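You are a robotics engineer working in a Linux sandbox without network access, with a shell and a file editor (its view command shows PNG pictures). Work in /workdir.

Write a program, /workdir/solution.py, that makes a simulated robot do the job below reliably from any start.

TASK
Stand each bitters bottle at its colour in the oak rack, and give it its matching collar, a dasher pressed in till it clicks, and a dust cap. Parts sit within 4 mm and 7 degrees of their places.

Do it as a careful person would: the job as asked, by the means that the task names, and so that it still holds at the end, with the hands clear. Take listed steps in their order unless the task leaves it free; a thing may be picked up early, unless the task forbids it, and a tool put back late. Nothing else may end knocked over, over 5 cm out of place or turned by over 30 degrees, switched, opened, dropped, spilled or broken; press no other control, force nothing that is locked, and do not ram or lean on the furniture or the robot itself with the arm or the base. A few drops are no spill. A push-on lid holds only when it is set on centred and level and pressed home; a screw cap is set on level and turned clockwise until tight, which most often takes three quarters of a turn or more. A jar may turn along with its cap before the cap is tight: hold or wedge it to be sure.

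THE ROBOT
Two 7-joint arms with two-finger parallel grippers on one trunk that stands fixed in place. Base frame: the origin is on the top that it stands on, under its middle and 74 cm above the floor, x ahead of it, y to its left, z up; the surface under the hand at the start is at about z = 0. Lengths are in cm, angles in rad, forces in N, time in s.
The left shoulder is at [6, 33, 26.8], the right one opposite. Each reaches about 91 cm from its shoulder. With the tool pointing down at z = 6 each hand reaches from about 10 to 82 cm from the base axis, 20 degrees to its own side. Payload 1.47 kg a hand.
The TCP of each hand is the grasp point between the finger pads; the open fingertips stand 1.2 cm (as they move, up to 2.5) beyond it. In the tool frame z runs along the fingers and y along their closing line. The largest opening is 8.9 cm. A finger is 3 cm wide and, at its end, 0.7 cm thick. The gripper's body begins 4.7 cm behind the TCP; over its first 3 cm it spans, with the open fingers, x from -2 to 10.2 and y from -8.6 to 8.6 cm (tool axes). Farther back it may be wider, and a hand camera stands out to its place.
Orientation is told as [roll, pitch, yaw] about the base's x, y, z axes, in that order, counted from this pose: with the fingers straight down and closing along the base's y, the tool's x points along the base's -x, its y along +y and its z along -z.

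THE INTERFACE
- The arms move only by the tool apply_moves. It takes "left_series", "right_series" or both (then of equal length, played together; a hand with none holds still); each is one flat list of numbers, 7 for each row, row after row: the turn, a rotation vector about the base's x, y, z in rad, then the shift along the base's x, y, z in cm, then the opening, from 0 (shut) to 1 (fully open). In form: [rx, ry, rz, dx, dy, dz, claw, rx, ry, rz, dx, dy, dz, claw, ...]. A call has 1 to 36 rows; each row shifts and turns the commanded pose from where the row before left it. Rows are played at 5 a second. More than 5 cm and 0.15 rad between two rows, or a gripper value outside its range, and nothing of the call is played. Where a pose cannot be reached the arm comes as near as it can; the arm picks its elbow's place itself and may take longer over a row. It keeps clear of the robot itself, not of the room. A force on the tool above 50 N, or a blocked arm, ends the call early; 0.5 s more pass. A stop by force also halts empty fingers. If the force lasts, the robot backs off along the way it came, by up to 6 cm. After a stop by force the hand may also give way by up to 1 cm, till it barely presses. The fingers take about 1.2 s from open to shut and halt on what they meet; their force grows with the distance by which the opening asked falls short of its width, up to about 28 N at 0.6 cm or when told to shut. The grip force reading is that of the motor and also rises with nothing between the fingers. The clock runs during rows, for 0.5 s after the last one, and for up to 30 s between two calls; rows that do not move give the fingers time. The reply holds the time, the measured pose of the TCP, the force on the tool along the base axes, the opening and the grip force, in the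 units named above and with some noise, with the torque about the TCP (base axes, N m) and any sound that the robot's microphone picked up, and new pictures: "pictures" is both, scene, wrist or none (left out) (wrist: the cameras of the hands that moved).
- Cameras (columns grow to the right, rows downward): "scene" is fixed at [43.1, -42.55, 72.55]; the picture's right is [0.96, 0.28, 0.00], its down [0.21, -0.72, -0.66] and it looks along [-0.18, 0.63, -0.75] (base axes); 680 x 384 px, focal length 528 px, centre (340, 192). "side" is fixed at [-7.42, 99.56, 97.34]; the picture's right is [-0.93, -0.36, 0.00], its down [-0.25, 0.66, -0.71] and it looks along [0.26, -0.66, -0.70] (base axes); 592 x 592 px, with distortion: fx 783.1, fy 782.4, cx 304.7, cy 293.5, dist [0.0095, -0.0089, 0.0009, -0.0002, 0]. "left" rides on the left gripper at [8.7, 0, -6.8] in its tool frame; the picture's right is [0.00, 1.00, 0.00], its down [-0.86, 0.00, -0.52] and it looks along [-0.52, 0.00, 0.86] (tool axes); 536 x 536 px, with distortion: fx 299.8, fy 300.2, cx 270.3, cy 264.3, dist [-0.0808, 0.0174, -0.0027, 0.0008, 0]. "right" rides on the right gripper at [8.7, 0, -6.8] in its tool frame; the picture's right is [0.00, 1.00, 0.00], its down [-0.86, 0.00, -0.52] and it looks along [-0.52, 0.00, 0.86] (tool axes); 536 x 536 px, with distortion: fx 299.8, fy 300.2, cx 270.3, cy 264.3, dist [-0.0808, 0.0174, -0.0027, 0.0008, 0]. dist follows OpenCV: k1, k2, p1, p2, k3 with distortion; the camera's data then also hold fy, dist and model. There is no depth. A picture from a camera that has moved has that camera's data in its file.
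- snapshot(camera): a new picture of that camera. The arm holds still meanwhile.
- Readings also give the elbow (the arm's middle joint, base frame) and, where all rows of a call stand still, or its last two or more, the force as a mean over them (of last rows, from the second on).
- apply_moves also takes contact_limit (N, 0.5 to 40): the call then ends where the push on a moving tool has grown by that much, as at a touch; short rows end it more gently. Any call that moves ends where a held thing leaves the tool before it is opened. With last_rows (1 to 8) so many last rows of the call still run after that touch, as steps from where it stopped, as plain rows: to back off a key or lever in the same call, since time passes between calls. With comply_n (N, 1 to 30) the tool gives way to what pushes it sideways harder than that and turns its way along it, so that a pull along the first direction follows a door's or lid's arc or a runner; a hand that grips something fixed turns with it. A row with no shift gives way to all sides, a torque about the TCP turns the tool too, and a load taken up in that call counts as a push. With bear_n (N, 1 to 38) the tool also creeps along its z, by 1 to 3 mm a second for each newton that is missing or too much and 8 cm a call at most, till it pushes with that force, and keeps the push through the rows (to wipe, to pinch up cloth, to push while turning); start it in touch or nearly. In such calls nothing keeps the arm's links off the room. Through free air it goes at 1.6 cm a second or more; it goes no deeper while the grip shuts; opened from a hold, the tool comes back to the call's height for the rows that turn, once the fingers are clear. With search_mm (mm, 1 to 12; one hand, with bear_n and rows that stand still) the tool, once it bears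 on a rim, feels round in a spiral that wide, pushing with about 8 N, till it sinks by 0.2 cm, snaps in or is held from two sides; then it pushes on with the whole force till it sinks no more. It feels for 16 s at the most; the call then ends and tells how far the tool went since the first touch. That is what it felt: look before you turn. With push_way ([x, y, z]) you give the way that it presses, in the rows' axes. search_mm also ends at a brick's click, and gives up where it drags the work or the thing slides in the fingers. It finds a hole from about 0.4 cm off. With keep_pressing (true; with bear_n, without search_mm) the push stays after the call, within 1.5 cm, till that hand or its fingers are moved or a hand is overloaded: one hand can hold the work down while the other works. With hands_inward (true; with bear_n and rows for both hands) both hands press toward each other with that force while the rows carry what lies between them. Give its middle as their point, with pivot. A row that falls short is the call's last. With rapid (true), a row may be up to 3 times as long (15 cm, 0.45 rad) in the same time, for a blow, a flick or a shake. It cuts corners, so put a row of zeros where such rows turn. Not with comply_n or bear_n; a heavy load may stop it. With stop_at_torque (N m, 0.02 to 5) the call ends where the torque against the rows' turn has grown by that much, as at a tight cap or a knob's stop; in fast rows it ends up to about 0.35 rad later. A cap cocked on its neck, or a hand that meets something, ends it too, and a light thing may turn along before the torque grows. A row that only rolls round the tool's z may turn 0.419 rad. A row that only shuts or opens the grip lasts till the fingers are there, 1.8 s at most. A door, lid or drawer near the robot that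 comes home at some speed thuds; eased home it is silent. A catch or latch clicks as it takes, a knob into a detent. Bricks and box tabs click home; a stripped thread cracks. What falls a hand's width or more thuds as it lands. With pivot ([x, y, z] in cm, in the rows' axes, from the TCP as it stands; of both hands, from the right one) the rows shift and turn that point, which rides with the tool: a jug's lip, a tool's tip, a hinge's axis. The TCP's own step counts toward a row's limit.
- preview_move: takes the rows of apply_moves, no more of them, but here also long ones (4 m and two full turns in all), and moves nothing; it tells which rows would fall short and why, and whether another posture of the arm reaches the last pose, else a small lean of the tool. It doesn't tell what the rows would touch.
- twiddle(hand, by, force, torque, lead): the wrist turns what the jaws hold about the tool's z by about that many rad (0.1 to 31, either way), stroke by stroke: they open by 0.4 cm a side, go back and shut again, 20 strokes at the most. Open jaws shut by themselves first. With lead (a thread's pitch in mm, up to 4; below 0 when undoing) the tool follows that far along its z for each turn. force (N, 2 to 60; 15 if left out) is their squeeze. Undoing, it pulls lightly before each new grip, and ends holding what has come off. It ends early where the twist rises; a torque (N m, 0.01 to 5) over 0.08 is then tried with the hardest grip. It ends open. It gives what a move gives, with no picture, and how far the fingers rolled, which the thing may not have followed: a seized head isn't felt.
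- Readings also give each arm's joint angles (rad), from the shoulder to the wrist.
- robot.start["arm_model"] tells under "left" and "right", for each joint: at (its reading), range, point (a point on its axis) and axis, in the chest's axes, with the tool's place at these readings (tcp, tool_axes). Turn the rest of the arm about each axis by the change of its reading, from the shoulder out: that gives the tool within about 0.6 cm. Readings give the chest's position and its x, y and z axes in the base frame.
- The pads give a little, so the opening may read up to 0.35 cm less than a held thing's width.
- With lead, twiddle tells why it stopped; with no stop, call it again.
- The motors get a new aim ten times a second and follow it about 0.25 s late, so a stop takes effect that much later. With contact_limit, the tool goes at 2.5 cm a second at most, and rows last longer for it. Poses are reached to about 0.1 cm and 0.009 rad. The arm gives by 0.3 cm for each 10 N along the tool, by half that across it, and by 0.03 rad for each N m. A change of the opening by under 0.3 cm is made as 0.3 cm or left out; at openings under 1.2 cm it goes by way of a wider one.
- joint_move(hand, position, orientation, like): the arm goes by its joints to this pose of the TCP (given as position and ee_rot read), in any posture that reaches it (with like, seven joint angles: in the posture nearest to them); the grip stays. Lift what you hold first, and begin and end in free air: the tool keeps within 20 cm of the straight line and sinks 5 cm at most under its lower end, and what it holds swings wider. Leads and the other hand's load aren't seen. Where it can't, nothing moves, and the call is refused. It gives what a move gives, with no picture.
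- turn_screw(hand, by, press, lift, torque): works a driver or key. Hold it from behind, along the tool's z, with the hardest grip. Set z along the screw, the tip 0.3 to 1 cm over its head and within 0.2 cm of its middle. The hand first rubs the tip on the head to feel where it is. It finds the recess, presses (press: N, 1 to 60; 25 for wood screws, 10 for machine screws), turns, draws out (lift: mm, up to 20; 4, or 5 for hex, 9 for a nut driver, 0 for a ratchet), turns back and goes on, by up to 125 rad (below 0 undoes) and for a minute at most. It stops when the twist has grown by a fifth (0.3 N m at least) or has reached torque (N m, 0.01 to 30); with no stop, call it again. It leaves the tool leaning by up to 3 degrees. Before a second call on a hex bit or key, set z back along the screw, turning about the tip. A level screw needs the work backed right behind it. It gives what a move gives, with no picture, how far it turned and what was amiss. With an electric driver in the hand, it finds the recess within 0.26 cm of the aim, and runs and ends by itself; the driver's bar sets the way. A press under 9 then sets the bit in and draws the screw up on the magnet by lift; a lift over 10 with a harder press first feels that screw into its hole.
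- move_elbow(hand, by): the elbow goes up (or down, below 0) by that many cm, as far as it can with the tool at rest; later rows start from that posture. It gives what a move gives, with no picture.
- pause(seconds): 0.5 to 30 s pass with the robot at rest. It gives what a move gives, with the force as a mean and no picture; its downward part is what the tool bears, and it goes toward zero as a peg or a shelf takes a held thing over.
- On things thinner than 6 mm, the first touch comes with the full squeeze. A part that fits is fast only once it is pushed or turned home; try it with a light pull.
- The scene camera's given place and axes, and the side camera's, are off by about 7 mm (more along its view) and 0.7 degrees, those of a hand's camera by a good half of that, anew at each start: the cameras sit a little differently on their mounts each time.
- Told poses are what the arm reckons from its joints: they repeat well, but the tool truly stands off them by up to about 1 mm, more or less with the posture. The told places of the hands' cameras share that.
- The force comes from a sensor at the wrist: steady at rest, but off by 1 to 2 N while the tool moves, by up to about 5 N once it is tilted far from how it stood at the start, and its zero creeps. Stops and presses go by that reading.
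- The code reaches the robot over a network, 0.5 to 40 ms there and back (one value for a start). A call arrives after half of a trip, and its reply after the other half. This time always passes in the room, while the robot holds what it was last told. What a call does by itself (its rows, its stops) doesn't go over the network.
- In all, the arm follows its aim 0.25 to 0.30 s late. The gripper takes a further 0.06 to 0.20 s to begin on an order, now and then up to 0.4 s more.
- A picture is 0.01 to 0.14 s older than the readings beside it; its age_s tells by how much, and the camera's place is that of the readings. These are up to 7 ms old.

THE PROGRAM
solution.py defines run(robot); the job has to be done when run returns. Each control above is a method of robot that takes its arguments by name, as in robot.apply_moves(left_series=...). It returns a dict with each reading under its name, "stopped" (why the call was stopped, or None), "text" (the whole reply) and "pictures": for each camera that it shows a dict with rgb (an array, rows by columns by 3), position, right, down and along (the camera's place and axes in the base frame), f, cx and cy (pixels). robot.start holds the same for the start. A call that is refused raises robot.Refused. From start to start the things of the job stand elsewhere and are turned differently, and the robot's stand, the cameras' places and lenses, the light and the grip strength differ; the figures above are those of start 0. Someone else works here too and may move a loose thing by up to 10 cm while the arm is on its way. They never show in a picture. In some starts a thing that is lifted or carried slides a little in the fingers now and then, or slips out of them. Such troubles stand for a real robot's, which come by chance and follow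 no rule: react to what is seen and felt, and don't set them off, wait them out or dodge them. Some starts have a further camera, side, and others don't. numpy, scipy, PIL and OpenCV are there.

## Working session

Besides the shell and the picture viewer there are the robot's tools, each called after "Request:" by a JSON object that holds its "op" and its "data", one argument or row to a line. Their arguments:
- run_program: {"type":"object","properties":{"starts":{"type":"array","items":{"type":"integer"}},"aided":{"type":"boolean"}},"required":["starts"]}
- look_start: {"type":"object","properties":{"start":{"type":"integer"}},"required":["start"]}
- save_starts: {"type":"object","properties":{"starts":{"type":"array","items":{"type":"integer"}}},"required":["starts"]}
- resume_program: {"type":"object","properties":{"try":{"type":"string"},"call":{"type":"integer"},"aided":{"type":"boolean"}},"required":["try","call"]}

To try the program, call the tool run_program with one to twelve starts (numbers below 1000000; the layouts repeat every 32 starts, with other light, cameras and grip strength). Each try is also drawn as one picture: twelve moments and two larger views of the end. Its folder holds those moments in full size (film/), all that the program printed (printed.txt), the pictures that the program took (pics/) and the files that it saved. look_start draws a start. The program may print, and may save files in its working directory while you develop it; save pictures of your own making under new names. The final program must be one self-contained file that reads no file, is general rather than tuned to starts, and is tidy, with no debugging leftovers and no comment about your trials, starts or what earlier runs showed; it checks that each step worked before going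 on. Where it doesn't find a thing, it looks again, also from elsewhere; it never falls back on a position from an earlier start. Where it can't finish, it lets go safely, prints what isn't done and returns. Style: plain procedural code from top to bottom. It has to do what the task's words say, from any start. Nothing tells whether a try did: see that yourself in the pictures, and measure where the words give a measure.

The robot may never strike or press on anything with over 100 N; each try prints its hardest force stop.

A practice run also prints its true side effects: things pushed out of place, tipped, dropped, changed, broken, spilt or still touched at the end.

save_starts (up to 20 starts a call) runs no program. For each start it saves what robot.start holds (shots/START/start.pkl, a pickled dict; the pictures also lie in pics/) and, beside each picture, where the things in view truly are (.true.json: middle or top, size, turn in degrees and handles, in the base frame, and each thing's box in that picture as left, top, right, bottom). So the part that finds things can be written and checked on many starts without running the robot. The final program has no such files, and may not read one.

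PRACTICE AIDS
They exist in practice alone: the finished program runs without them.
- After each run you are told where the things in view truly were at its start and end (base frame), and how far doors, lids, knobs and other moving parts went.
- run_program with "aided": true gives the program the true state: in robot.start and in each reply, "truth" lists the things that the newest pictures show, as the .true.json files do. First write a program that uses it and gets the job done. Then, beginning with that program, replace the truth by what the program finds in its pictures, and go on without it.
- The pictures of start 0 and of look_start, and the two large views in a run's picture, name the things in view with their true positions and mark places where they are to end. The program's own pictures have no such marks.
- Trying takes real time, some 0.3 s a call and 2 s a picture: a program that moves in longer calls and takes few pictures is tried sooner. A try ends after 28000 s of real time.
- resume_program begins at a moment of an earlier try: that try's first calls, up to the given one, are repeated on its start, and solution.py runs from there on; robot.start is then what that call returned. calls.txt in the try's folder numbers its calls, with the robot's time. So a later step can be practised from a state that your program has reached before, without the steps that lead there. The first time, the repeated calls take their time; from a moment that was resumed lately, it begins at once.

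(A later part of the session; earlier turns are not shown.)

```bash
cd /workdir && mkdir -p dev && cat > dev/summ.py <<'E'
import json,pickle,glob
for s in range(32):
    st=pickle.load(open(f'shots/{s}/start.pkl','rb'))
    T={}
    th=json.load(open(f'shots/{s}/pics/000_scene.true.json'))['things']
    print('== start',s,list(st['pictures']),'L',st['left_position'],'R',st['right_position'],st['chest position'], st['left_ee_rot'], st['right_ee_rot'])
    g={}
    for t in th:
        n=t['name']
        k=n.split()[-1]
        g.setdefault(k,[]).append(f"{n.split()[0][:3]}({t['centre'][0]},{t['centre'][1]},{t['centre'][2]})"+(f"T{t['tilt']}" if t['tilt'] else '')+(f" yaw{t['yaw']} {t['size']}" if k=='rack' else ''))
    for k,v in g.items(): print('   ',k,' '.join(v))
E
python3 dev/summ.py
```

```text
== start 0 ['scene', 'right', 'left', 'side'] L [44.55, 46.14, 29.79] R [46.26, 0.87, 35.56] [0.0, 0.01, 26.8] [0.002, 0.0, 0.002] [0.0, 0.0, 0.002]
    rack oak(46.5,16.1,1.7) yaw-89.0 [34.0, 8.5, 3.4]
    bottle red(29.4,-1.3,5.2) ora(38.6,-10.4,5.2) yel(32.0,-9.6,5.2) gre(14.4,-8.3,5.2) pur(36.1,3.1,5.2)
    collar red(34.3,17.2,2.5) ora(32.1,39.5,1.5)T48 yel(35.2,10.0,2.5) gre(34.5,23.2,2.5) pur(34.7,29.2,2.5)
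    cap bla(22.7,32.8,2.9) bla(18.4,24.6,1.1) bla(13.8,21.1,1.1) bla(16.6,11.5,1.1) bla(15.0,3.2,1.1)
== start 1 ['scene', 'right', 'left', 'side'] L [36.41, 51.17, 35.69] R [38.4, 7.69, 34.73] [-0.02, -0.0, 26.8] [0.0, 0.0, 0.0] [0.0, -0.002, 0.0]
    rack oak(44.5,17.9,1.7) yaw-91.0 [34.0, 8.5, 3.4]
    bottle red(22.3,2.4,5.2) ora(32.4,0.1,5.2) yel(27.1,10.4,5.2) gre(12.7,14.2,5.2) pur(34.0,6.4,5.2)
    collar red(34.5,25.5,2.5) ora(33.2,48.1,0.7) yel(35.6,20.1,2.5) gre(33.8,30.1,2.5) pur(36.2,37.1,2.5)
    cap bla(16.7,43.4,1.1) bla(24.7,35.2,2.9) bla(19.5,29.2,1.1) bla(18.9,22.6,1.1) bla(14.6,19.8,1.1)
== start 2 ['scene', 'right', 'left', 'side'] L [40.15, 37.51, 26.97] R [46.28, -0.3, 32.39] [0.01, -0.03, 26.79] [0.0, 0.0, 0.0] [0.0, 0.0, 0.0]
    rack oak(46.0,13.5,1.7) yaw-87.0 [34.0, 8.5, 3.4]
    bottle red(27.9,-10.1,5.2) ora(37.9,-8.4,5.2) yel(16.6,0.6,5.2) gre(21.3,-8.1,5.2) pur(35.0,3.9,5.2)
    collar red(36.3,18.3,2.5) ora(36.1,36.3,2.5) yel(36.4,12.3,2.5) gre(36.3,24.3,2.5) pur(36.2,30.3,2.5)
    cap bla(21.7,33.1,1.1) bla(17.2,25.7,1.1) bla(26.0,25.3,2.9) bla(17.7,14.8,0.8)T90 bla(14.7,7.0,1.1)
== start 3 ['scene', 'right', 'left', 'side'] L [35.43, 29.73, 35.03] R [56.97, -3.79, 25.61] [-0.01, 0.01, 26.79] [0.0, -0.003, -0.002] [0.0, 0.002, 0.0]
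    rack oak(45.6,14.2,1.7) yaw-93.0 [34.0, 8.5, 3.4]
    bottle red(32.3,-5.1,5.2) ora(43.2,-8.2,5.2) yel(25.2,0.6,5.2) gre(15.1,-6.6,5.2) pur(35.1,2.3,5.2)
    collar red(35.1,14.8,2.5) ora(34.5,33.5,2.5) yel(38.7,9.6,0.7)T180 gre(34.5,21.5,2.5) pur(36.0,27.1,2.5)
    cap bla(27.2,37.4,1.1) bla(25.6,27.7,2.9) bla(16.1,19.8,1.1) bla(14.9,15.1,1.1) bla(18.7,9.6,1.1)
== start 4 ['scene', 'right', 'left', 'side'] L [40.02, 51.49, 28.27] R [46.19, 2.34, 31.53] [-0.02, 0.0, 26.8] [0.0, 0.0, 0.0] [-0.002, -0.001, -0.002]
    rack oak(46.3,25.0,1.7) yaw-90.0 [34.0, 8.5, 3.4]
    bottle red(29.7,11.2,5.2) ora(34.3,-0.5,5.2) yel(20.2,11.4,5.2) gre(26.8,2.1,5.2) pur(36.0,8.0,5.2)
    collar red(34.5,25.5,2.5) ora(37.8,44.9,1.5)T52 yel(36.3,20.7,2.5) gre(34.5,31.5,2.5) pur(34.5,37.5,2.5)
    cap bla(16.7,40.0,1.1) bla(17.6,35.1,1.1) bla(24.3,27.0,2.9) bla(17.5,23.6,1.1) bla(25.5,20.4,2.9)
== start 5 ['scene', 'right', 'left', 'side'] L [40.7, 42.26, 31.72] R [51.1, -0.86, 30.65] [0.0, 0.0, 26.81] [0.0, 0.0, 0.0] [-0.002, 0.0, 0.0]
    rack oak(44.7,16.5,1.7) yaw-92.0 [34.0, 8.5, 3.4]
    bottle red(29.8,-4.4,5.2) ora(39.1,-9.8,5.2) yel(19.3,-3.7,5.2) gre(27.9,-11.2,5.2) pur(34.4,1.9,5.2)
    collar red(34.5,15.5,2.5) ora(34.5,33.5,2.5) yel(33.6,8.5,2.5) gre(34.5,21.5,2.5) pur(34.5,27.5,2.5)
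    cap bla(24.2,30.7,2.9) bla(14.7,26.5,1.1) bla(25.2,20.7,2.9) bla(19.5,18.1,1.1) bla(19.3,13.6,1.1)
== start 6 ['scene', 'right', 'left', 'side'] L [45.36, 41.33, 26.15] R [46.32, 0.97, 29.67] [-0.02, -0.01, 26.81] [0.0, 0.0, 0.0] [-0.002, -0.002, 0.0]
    rack oak(44.7,10.9,1.7) yaw88.0 [34.0, 8.5, 3.4]
    bottle red(26.7,-2.0,5.2) ora(35.9,-8.3,5.2) yel(9.5,6.5,5.2) gre(17.0,-3.8,5.2) pur(33.5,-1.2,5.2)
    collar red(34.4,13.7,2.5) ora(42.8,34.6,0.7) yel(34.1,7.7,2.5) gre(34.6,19.7,2.5) pur(34.8,25.7,2.5)
    cap bla(20.3,32.4,0.8)T90 bla(24.6,28.0,2.9) bla(22.7,17.2,2.9) bla(19.2,15.5,0.9)T90 bla(16.4,10.9,1.1)
== start 7 ['scene', 'right', 'left', 'side'] L [40.61, 34.69, 26.16] R [46.33, -0.13, 32.84] [0.01, -0.0, 26.8] [0.0, 0.0, 0.0] [0.0, -0.002, -0.002]
    rack oak(44.7,16.8,1.7) yaw-92.0 [34.0, 8.5, 3.4]
    bottle red(28.8,-3.7,5.2) ora(39.4,-9.5,5.2) yel(14.7,4.2,5.2) gre(21.1,-6.2,5.2) pur(35.6,-1.5,5.2)
    collar red(35.6,14.5,2.5) ora(38.1,37.7,0.7) yel(34.5,9.1,2.5) gre(34.7,21.1,2.5) pur(33.8,31.4,2.5)
    cap bla(16.9,39.3,1.1) bla(17.0,25.3,1.1) bla(23.7,21.3,2.9) bla(14.2,18.6,1.1) bla(18.2,12.5,1.1)
== start 8 ['scene', 'right', 'left', 'side'] L [35.66, 39.74, 34.27] R [38.93, 4.44, 33.25] [0.01, 0.01, 26.8] [0.0, 0.0, 0.0] [0.0, 0.0, 0.0]
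    rack oak(46.0,34.6,1.7) yaw-88.0 [34.0, 8.5, 3.4]
    bottle red(29.3,16.2,5.2) ora(39.2,10.4,5.2) yel(20.2,21.9,5.2) gre(14.4,11.4,5.2) pur(36.7,18.1,5.2)
    collar red(35.3,36.7,2.5) ora(40.3,54.9,1.5)T90 yel(35.5,30.7,2.5) gre(35.1,42.7,2.5) pur(33.9,48.1,2.5)
    cap bla(14.7,53.1,1.1) bla(14.5,46.3,1.1) bla(20.3,41.8,0.8)T90 bla(22.3,38.5,2.9) bla(19.8,30.1,1.1)T180
== start 9 ['scene', 'right', 'left', 'side'] L [44.11, 34.98, 34.68] R [51.47, -2.17, 30.2] [-0.01, -0.01, 26.8] [0.002, -0.002, 0.0] [0.0, 0.0, 0.0]
    rack oak(45.8,11.7,1.7) yaw-88.0 [34.0, 8.5, 3.4]
    bottle red(32.2,-6.3,5.2) ora(42.0,-9.4,5.2) yel(24.2,-4.8,5.2) gre(11.8,-3.1,5.2) pur(33.9,1.2,5.2)
    collar red(36.3,14.8,2.5) ora(34.5,33.5,2.5) yel(37.6,5.8,1.4)T90 gre(37.7,19.1,1.5)T55 pur(34.5,27.5,2.5)
    cap bla(19.7,34.5,1.1) bla(16.7,30.9,1.1) bla(19.6,22.3,1.1) bla(17.4,13.0,1.1) bla(14.6,4.9,1.1)
== start 10 ['scene', 'right', 'left', 'side'] L [36.29, 53.91, 35.67] R [39.02, 3.27, 33.56] [0.0, -0.01, 26.8] [0.0, 0.0, 0.0] [-0.002, 0.002, -0.003]
    rack oak(45.4,25.4,1.7) yaw-86.0 [34.0, 8.5, 3.4]
    bottle red(26.9,2.1,5.2) ora(37.4,1.3,5.2) yel(23.5,10.4,5.2) gre(5.8,10.3,5.2) pur(36.3,9.4,5.2)
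    collar red(34.5,25.5,2.5) ora(38.3,47.4,1.5)T90 yel(35.7,18.8,2.5) gre(33.7,30.7,2.5) pur(34.5,37.5,2.5)
    cap bla(18.9,45.5,1.1) bla(22.0,35.1,2.9) bla(16.5,30.3,1.1) bla(19.2,25.0,1.1) bla(21.4,17.6,2.9)
== start 11 ['scene', 'right', 'left', 'side'] L [35.19, 40.11, 33.11] R [46.22, 2.81, 33.43] [-0.0, 0.02, 26.79] [-0.002, 0.002, 0.002] [0.0, 0.0, 0.0]
    rack oak(45.4,24.0,1.7) yaw-90.0 [34.0, 8.5, 3.4]
    bottle red(28.5,11.7,5.2) ora(43.4,-1.1,5.2) yel(18.6,11.9,5.2) gre(13.6,2.1,5.2) pur(36.3,6.5,5.2)
    collar red(34.5,25.5,2.5) ora(36.4,48.2,1.4)T90 yel(38.2,18.9,1.4)T90 gre(36.1,30.3,2.5) pur(34.5,37.5,2.5)
    cap bla(14.9,44.7,1.1) bla(17.6,35.3,1.1) bla(16.7,31.6,1.1) bla(13.5,25.5,1.1) bla(15.8,21.0,1.1)
== start 12 ['scene', 'right', 'left', 'side'] L [39.88, 35.42, 26.47] R [39.04, 3.24, 33.45] [0.0, -0.0, 26.79] [0.002, 0.0, 0.001] [0.0, 0.0, 0.0]
    rack oak(44.2,15.6,1.7) yaw91.0 [34.0, 8.5, 3.4]
    bottle red(25.0,2.0,5.2) ora(33.9,-5.4,5.2) yel(9.1,4.3,5.2) gre(12.6,-11.3,5.2) pur(35.2,3.7,5.2)
    collar red(33.5,20.9,2.5) ora(38.8,39.5,1.4)T90 yel(34.5,14.5,2.5) gre(34.5,26.5,2.5) pur(34.5,32.5,2.5)
    cap bla(20.5,44.2,1.1) bla(17.4,34.6,1.1) bla(16.6,28.8,1.1) bla(25.1,20.8,2.9) bla(16.4,9.4,1.1)
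== start 13 ['scene', 'right', 'left', 'side'] L [32.77, 45.93, 35.86] R [38.54, 6.77, 33.23] [-0.0, -0.01, 26.79] [-0.003, 0.002, -0.004] [-0.002, 0.002, 0.002]
    rack oak(43.9,24.8,1.7) yaw90.0 [34.0, 8.5, 3.4]
    bottle red(21.4,8.2,5.2) ora(39.6,0.0,5.2) yel(8.5,10.6,5.2) gre(15.6,-0.5,5.2) pur(35.8,6.6,5.2)
    collar red(34.5,25.5,2.5) ora(36.7,48.8,0.7) yel(34.5,19.5,2.5) gre(34.5,31.5,2.5) pur(34.5,37.5,2.5)
    cap bla(25.0,41.6,2.9) bla(21.8,35.4,2.9) bla(16.3,29.4,1.1) bla(25.4,23.9,2.9) bla(26.6,17.5,2.9)
== start 14 ['scene', 'right', 'left', 'side'] L [41.21, 42.06, 30.64] R [46.25, 1.9, 25.06] [-0.01, 0.01, 26.78] [0.0, 0.0, 0.0] [0.0, 0.0, 0.002]
    rack oak(45.8,13.8,1.7) yaw-91.0 [34.0, 8.5, 3.4]
    bottle red(23.0,-0.2,5.2) ora(31.5,-7.9,5.2) yel(12.9,1.6,5.2) gre(15.5,-9.4,5.2) pur(29.8,-0.7,5.2)
    collar red(39.6,15.9,0.7)T180 ora(37.6,38.8,0.7) yel(34.5,9.5,2.5) gre(34.5,21.5,2.5) pur(34.5,27.5,2.5)
    cap bla(21.0,37.7,0.8)T90 bla(17.3,30.0,1.1) bla(18.2,22.9,1.1) bla(19.1,19.1,1.1) bla(23.5,9.5,2.9)
== start 15 ['scene', 'right', 'left', 'side'] L [45.78, 46.5, 27.78] R [46.19, 3.23, 29.14] [0.01, 0.0, 26.8] [0.0, 0.0, 0.0] [0.0, -0.004, 0.002]
    rack oak(46.4,15.8,1.7) yaw-89.0 [34.0, 8.5, 3.4]
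    bottle red(24.2,-2.0,5.2) ora(35.8,-2.3,5.2) yel(24.5,6.6,5.2) gre(17.0,4.4,5.2) pur(32.1,6.4,5.2)
    collar red(36.1,22.5,2.5) ora(34.9,44.6,1.5)T50 yel(36.4,14.8,2.5) gre(35.9,28.5,2.5) pur(35.8,34.5,2.5)
    cap bla(20.1,41.2,0.8)T90 bla(23.4,38.3,2.9) bla(19.3,30.8,1.1) bla(15.0,22.7,1.1) bla(14.3,17.2,1.1)
== start 16 ['scene', 'right', 'left', 'side'] L [34.42, 31.04, 33.58] R [53.44, -3.71, 29.96] [0.0, -0.0, 26.8] [0.002, 0.0, 0.002] [0.0, 0.0, -0.002]
    rack oak(45.1,14.9,1.7) yaw-86.0 [34.0, 8.5, 3.4]
    bottle red(29.3,-3.6,5.2) ora(45.5,-7.9,5.2) yel(16.5,-2.3,5.2) gre(32.1,-10.4,5.2) pur(35.8,1.2,5.2)
    collar red(29.3,16.3,2.5) ora(37.4,38.0,0.7) yel(28.3,10.3,2.5) gre(30.3,22.2,2.5) pur(30.8,27.1,2.5)
    cap bla(18.8,40.4,1.1) bla(15.3,27.4,0.8)T90 bla(16.2,25.2,0.8)T90 bla(17.4,19.4,2.9) bla(23.8,3.6,1.1)
== start 17 ['scene', 'right', 'left', 'side'] L [38.73, 50.48, 31.5] R [39.04, 3.47, 31.0] [0.0, 0.01, 26.81] [0.0, 0.0, 0.0] [-0.002, -0.002, 0.003]
    rack oak(45.6,21.7,1.7) yaw-94.0 [34.0, 8.5, 3.4]
    bottle red(24.2,9.5,5.2) ora(32.6,3.3,5.2) yel(9.2,18.9,5.2) gre(13.7,8.7,5.2) pur(30.6,10.7,5.2)
    collar red(35.9,25.2,2.5) ora(36.3,42.2,2.5) yel(36.2,19.2,2.5) gre(35.7,31.2,2.5) pur(35.4,37.2,2.5)
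    cap bla(14.9,44.0,1.1) bla(17.3,34.7,1.1) bla(17.3,29.7,1.1) bla(16.6,24.3,1.1) bla(19.3,18.1,1.1)
== start 18 ['scene', 'right', 'left', 'side'] L [34.8, 49.98, 35.69] R [38.96, 4.29, 30.63] [0.01, 0.0, 26.79] [0.0, 0.0, 0.0] [-0.002, 0.0, 0.002]
    rack oak(46.7,20.1,1.7) yaw-90.0 [34.0, 8.5, 3.4]
    bottle red(29.4,3.2,5.2) ora(36.3,3.4,5.2) yel(12.9,9.4,5.2) gre(22.3,3.2,5.2) pur(32.7,11.1,5.2)
    collar red(34.5,25.5,2.5) ora(32.4,45.9,2.5) yel(34.5,19.5,2.5) gre(34.5,31.5,2.5) pur(36.3,36.8,2.5)
    cap bla(14.8,42.7,1.1) bla(19.1,34.4,1.1) bla(22.8,29.5,2.9) bla(17.0,23.7,1.1) bla(16.8,16.0,1.1)
== start 19 ['scene', 'right', 'left', 'side'] L [42.42, 48.08, 26.52] R [45.82, 6.63, 26.17] [0.0, -0.01, 26.78] [0.0, 0.0, 0.002] [0.0, 0.0, 0.0]
    rack oak(45.0,23.1,1.7) yaw-89.0 [34.0, 8.5, 3.4]
    bottle red(28.9,8.5,5.2) ora(45.0,1.4,5.2) yel(16.1,10.1,5.2) gre(33.8,1.8,5.2) pur(36.7,9.6,5.2)
    collar red(34.5,25.5,2.5) ora(33.6,43.6,2.5) yel(34.4,17.5,2.5) gre(38.2,32.1,0.7)T180 pur(34.5,37.5,2.5)
    cap bla(14.9,45.4,1.1) bla(22.5,40.3,2.9) bla(18.8,28.7,1.1) bla(19.3,22.5,1.1) bla(19.9,17.6,1.1)
== start 20 ['scene', 'right', 'left', 'side'] L [41.54, 33.56, 26.79] R [45.76, -6.77, 27.56] [-0.01, 0.0, 26.8] [0.0, 0.0, 0.0] [0.0, 0.0, 0.0]
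    rack oak(45.5,9.2,1.7) yaw-90.0 [34.0, 8.5, 3.4]
    bottle red(25.0,-1.8,5.2) ora(33.6,-9.3,5.2) yel(11.1,9.2,5.2) gre(12.3,-8.1,5.2) pur(33.8,1.3,5.2)
    collar red(34.5,15.5,2.5) ora(36.0,34.3,2.5) yel(34.5,9.5,2.5) gre(36.6,22.2,2.5) pur(34.5,27.5,2.5)
    cap bla(24.4,40.2,1.1) bla(14.1,25.7,1.1) bla(16.3,18.3,1.1) bla(22.7,12.3,2.9) bla(21.0,5.5,1.1)
== start 21 ['scene', 'right', 'left', 'side'] L [46.94, 38.2, 28.6] R [46.01, -4.56, 34.7] [-0.0, -0.0, 26.8] [0.0, 0.0, -0.002] [-0.002, 0.0, 0.0]
    rack oak(44.5,13.0,1.7) yaw-90.0 [34.0, 8.5, 3.4]
    bottle red(25.4,-5.9,5.2) ora(34.7,-9.3,5.2) yel(20.6,3.0,5.2) gre(11.6,6.7,5.2) pur(33.6,-1.3,5.2)
    collar red(34.5,15.5,2.5) ora(39.8,35.5,0.7) yel(34.5,9.5,2.5) gre(34.5,21.5,2.5) pur(36.1,27.5,2.5)
    cap bla(19.5,36.5,1.1) bla(19.3,29.7,1.1) bla(16.4,24.1,1.1) bla(22.8,13.4,2.9) bla(23.5,9.5,2.9)
== start 22 ['scene', 'right', 'left', 'side'] L [46.44, 47.69, 35.13] R [46.27, 0.65, 31.0] [-0.01, 0.01, 26.78] [0.0, 0.0, 0.0] [-0.002, 0.001, 0.002]
    rack oak(43.9,16.0,1.7) yaw-90.0 [34.0, 8.5, 3.4]
    bottle red(29.1,-2.8,5.2) ora(46.7,-8.2,5.2) yel(16.3,7.6,5.2) gre(27.5,-9.6,5.2) pur(35.8,-1.9,5.2)
    collar red(34.5,15.5,2.5) ora(34.5,33.5,2.5) yel(30.9,3.7,0.7) gre(33.6,20.9,2.5) pur(34.5,27.5,2.5)
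    cap bla(23.5,33.5,2.9) bla(17.5,30.7,1.1) bla(14.3,22.8,1.1) bla(14.2,12.6,1.1) bla(18.5,2.7,1.1)
== start 23 ['scene', 'right', 'left', 'side'] L [44.56, 46.02, 26.25] R [39.05, 3.72, 34.99] [-0.01, -0.01, 26.81] [0.0, 0.0, 0.002] [0.0, -0.002, 0.0]
    rack oak(46.1,24.4,1.7) yaw-87.0 [34.0, 8.5, 3.4]
    bottle red(27.7,10.0,5.2) ora(27.9,2.2,5.2) yel(21.0,12.2,5.2) gre(7.2,12.5,5.2) pur(37.1,10.0,5.2)
    collar red(36.3,26.5,2.5) ora(36.2,44.5,2.5) yel(36.4,20.5,2.5) gre(36.3,32.5,2.5) pur(36.2,38.5,2.5)
    cap bla(19.1,41.7,1.1) bla(16.1,36.3,1.1) bla(16.0,33.1,0.9)T90 bla(16.3,23.4,1.1) bla(13.9,12.5,1.1)
== start 24 ['scene', 'right', 'left', 'side'] L [36.94, 36.79, 33.24] R [46.2, -2.63, 32.77] [-0.01, -0.0, 26.8] [0.0, 0.0, 0.0] [0.0, 0.0, 0.0]
    rack oak(45.8,15.0,1.7) yaw-89.0 [34.0, 8.5, 3.4]
    bottle red(29.2,-4.5,5.2) ora(39.6,-7.3,5.2) yel(19.6,1.5,5.2) gre(21.1,-6.1,5.2) pur(35.2,2.6,5.2)
    collar red(34.7,17.3,2.5) ora(35.4,35.3,2.5) yel(39.4,11.9,0.7)T180 gre(35.0,23.3,2.5) pur(35.3,27.8,2.5)
    cap bla(15.6,31.1,1.1) bla(20.5,28.6,0.8)T90 bla(21.7,22.2,2.9) bla(24.6,15.0,2.9) bla(16.2,8.7,1.1)
== start 25 ['scene', 'right', 'left', 'side'] L [41.7, 33.33, 30.11] R [52.68, -2.91, 29.51] [0.02, -0.01, 26.8] [0.0, 0.0, 0.002] [0.0, 0.0, 0.0]
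    rack oak(44.4,13.6,1.7) yaw-89.0 [34.0, 8.5, 3.4]
    bottle red(29.6,-0.6,5.2) ora(35.4,-9.5,5.2) yel(27.4,-10.6,5.2) gre(16.4,-10.1,5.2) pur(36.5,-0.8,5.2)
    collar red(34.5,15.5,2.5) ora(39.3,36.8,0.7) yel(34.5,9.5,2.5) gre(35.8,20.4,2.5) pur(36.7,30.5,2.5)
    cap bla(22.2,32.0,2.9) bla(21.3,28.4,2.9) bla(19.0,20.8,1.1) bla(20.2,12.5,1.1) bla(23.5,9.5,2.9)
== start 26 ['scene', 'right', 'left', 'side'] L [39.26, 31.54, 29.96] R [38.6, -6.59, 31.65] [0.0, 0.01, 26.78] [0.0, 0.0, 0.001] [0.0, 0.0, -0.001]
    rack oak(44.9,12.8,1.7) yaw-89.0 [34.0, 8.5, 3.4]
    bottle red(29.5,-2.8,5.2) ora(34.6,-9.9,5.2) yel(21.9,1.2,5.2) gre(11.9,0.0,5.2) pur(36.1,2.5,5.2)
    collar red(34.5,15.5,2.5) ora(34.6,35.2,2.5) yel(38.5,9.9,0.7)T180 gre(33.7,20.2,2.5) pur(34.5,27.5,2.5)
    cap bla(20.1,38.4,1.1) bla(19.7,30.2,1.1) bla(14.0,22.8,1.1) bla(18.4,15.1,1.1) bla(17.9,11.6,1.1)
== start 27 ['scene', 'right', 'left', 'side'] L [36.53, 46.57, 35.68] R [38.99, 3.73, 35.11] [0.01, 0.01, 26.79] [0.0, 0.0, 0.0] [0.0, 0.0, 0.0]
    rack oak(40.7,29.5,1.7) yaw-91.0 [34.0, 8.5, 3.4]
    bottle red(19.3,12.7,5.2) ora(30.6,8.3,5.2) yel(6.2,9.3,5.2) gre(17.8,5.6,5.2) pur(28.8,15.9,5.2)
    collar red(31.4,29.3,2.5) ora(26.6,53.7,0.7) yel(31.4,23.3,2.5) gre(31.3,35.3,2.5) pur(31.0,42.6,2.5)
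    cap bla(11.3,47.0,1.1) bla(9.9,42.9,1.1) bla(22.3,31.3,2.9) bla(21.9,26.8,2.9) bla(15.7,19.4,1.1)
== start 28 ['scene', 'right', 'left', 'side'] L [18.57, 71.04, 27.59] R [38.99, 3.39, 28.86] [0.0, -0.01, 26.8] [0.0, 0.0, 0.002] [0.0, 0.0, 0.0]
    rack oak(46.1,24.2,1.7) yaw-89.0 [34.0, 8.5, 3.4]
    bottle red(24.3,6.0,5.2) ora(29.0,-0.6,5.2) yel(9.7,8.6,5.2) gre(16.3,14.1,5.2) pur(35.8,10.0,5.2)
    collar red(35.5,23.8,2.5) ora(35.4,49.6,1.5)T49 yel(33.5,19.4,2.5) gre(33.4,33.8,2.5) pur(33.4,39.8,2.5)
    cap bla(18.5,42.5,0.8)T90 bla(17.7,40.6,0.8)T90 bla(15.1,30.4,1.1) bla(18.7,24.5,1.1) bla(20.9,19.6,2.9)
== start 29 ['scene', 'right', 'left', 'side'] L [33.91, 50.54, 25.35] R [46.27, 1.04, 30.47] [0.04, 0.02, 26.8] [0.0, 0.0, 0.0] [0.0, 0.0, 0.0]
    rack oak(44.5,23.0,1.7) yaw-90.0 [34.0, 8.5, 3.4]
    bottle red(32.3,1.0,5.2) ora(29.2,7.2,5.2) yel(15.6,15.8,5.2) gre(25.1,-0.2,5.2) pur(35.5,8.0,5.2)
    collar red(36.6,24.7,2.5) ora(38.8,43.3,0.7) yel(38.0,18.7,1.4)T90 gre(34.5,31.5,2.5) pur(34.5,37.5,2.5)
    cap bla(16.2,44.1,1.1) bla(19.1,40.3,1.1) bla(16.5,28.7,1.1) bla(17.6,23.8,1.1) bla(25.1,17.7,2.9)
== start 30 ['scene', 'right', 'left', 'side'] L [46.63, 41.9, 27.56] R [48.97, -5.42, 26.14] [-0.0, 0.02, 26.81] [0.0, 0.0, 0.0] [0.0, 0.0, -0.002]
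    rack oak(45.9,15.0,1.7) yaw-91.0 [34.0, 8.5, 3.4]
    bottle red(29.0,-10.4,5.2) ora(36.6,-9.3,5.2) yel(11.0,11.5,5.2) gre(16.1,-9.2,5.2) pur(30.3,0.2,5.2)
    collar red(33.8,13.9,2.5) ora(37.3,36.3,0.7) yel(33.0,9.1,2.5) gre(33.8,19.9,2.5) pur(32.9,27.4,2.5)
    cap bla(16.4,36.0,1.1) bla(16.6,25.7,1.1) bla(17.4,21.0,1.1) bla(14.9,16.8,1.1) bla(16.8,11.4,1.1)
== start 31 ['scene', 'right', 'left', 'side'] L [33.34, 32.17, 35.0] R [46.24, -0.65, 35.17] [0.01, 0.01, 26.8] [-0.002, -0.002, 0.0] [0.0, 0.0, 0.0]
    rack oak(46.3,17.0,1.7) yaw-88.0 [34.0, 8.5, 3.4]
    bottle red(25.5,-7.6,5.2) ora(40.5,-4.7,5.2) yel(9.3,6.2,5.2) gre(11.0,-1.5,5.2) pur(33.3,-3.7,5.2)
    collar red(34.5,15.5,2.5) ora(35.9,32.3,2.5) yel(36.2,9.6,2.5) gre(34.5,21.5,2.5) pur(34.5,27.5,2.5)
    cap bla(24.8,31.0,2.9) bla(20.2,25.7,1.1) bla(18.2,20.1,1.1) bla(16.4,14.9,1.1) bla(17.0,6.9,1.1)
```

```bash
cd /workdir && cat > dev/mont.py <<'E'
import pickle,cv2,numpy as np,sys
def mont(ims,cols):
    h,w=ims[0].shape[:2]
    rows=(len(ims)+cols-1)//cols
    M=np.zeros((rows*h,cols*w,3),np.uint8)
    for i,im in enumerate(ims):
        im=cv2.resize(im,(w,h))
        M[(i//cols)*h:(i//cols+1)*h,(i%cols)*w:(i%cols+1)*w]=im
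    return M
if __name__=='__main__':
    for b in range(4):
        ims=[]
        for s in range(b*8,b*8+8):
            st=pickle.load(open(f'shots/{s}/start.pkl','rb'))
            im=st['pictures']['scene']['rgb'][:,:,::-1].copy()
            cv2.putText(im,str(s),(5,25),0,0.9,(0,0,255),2)
            ims.append(im)
        cv2.imwrite(f'dev/scenes{b}.png',mont(ims,2))
E
python3 dev/mont.py
```

```text
(no output)
```

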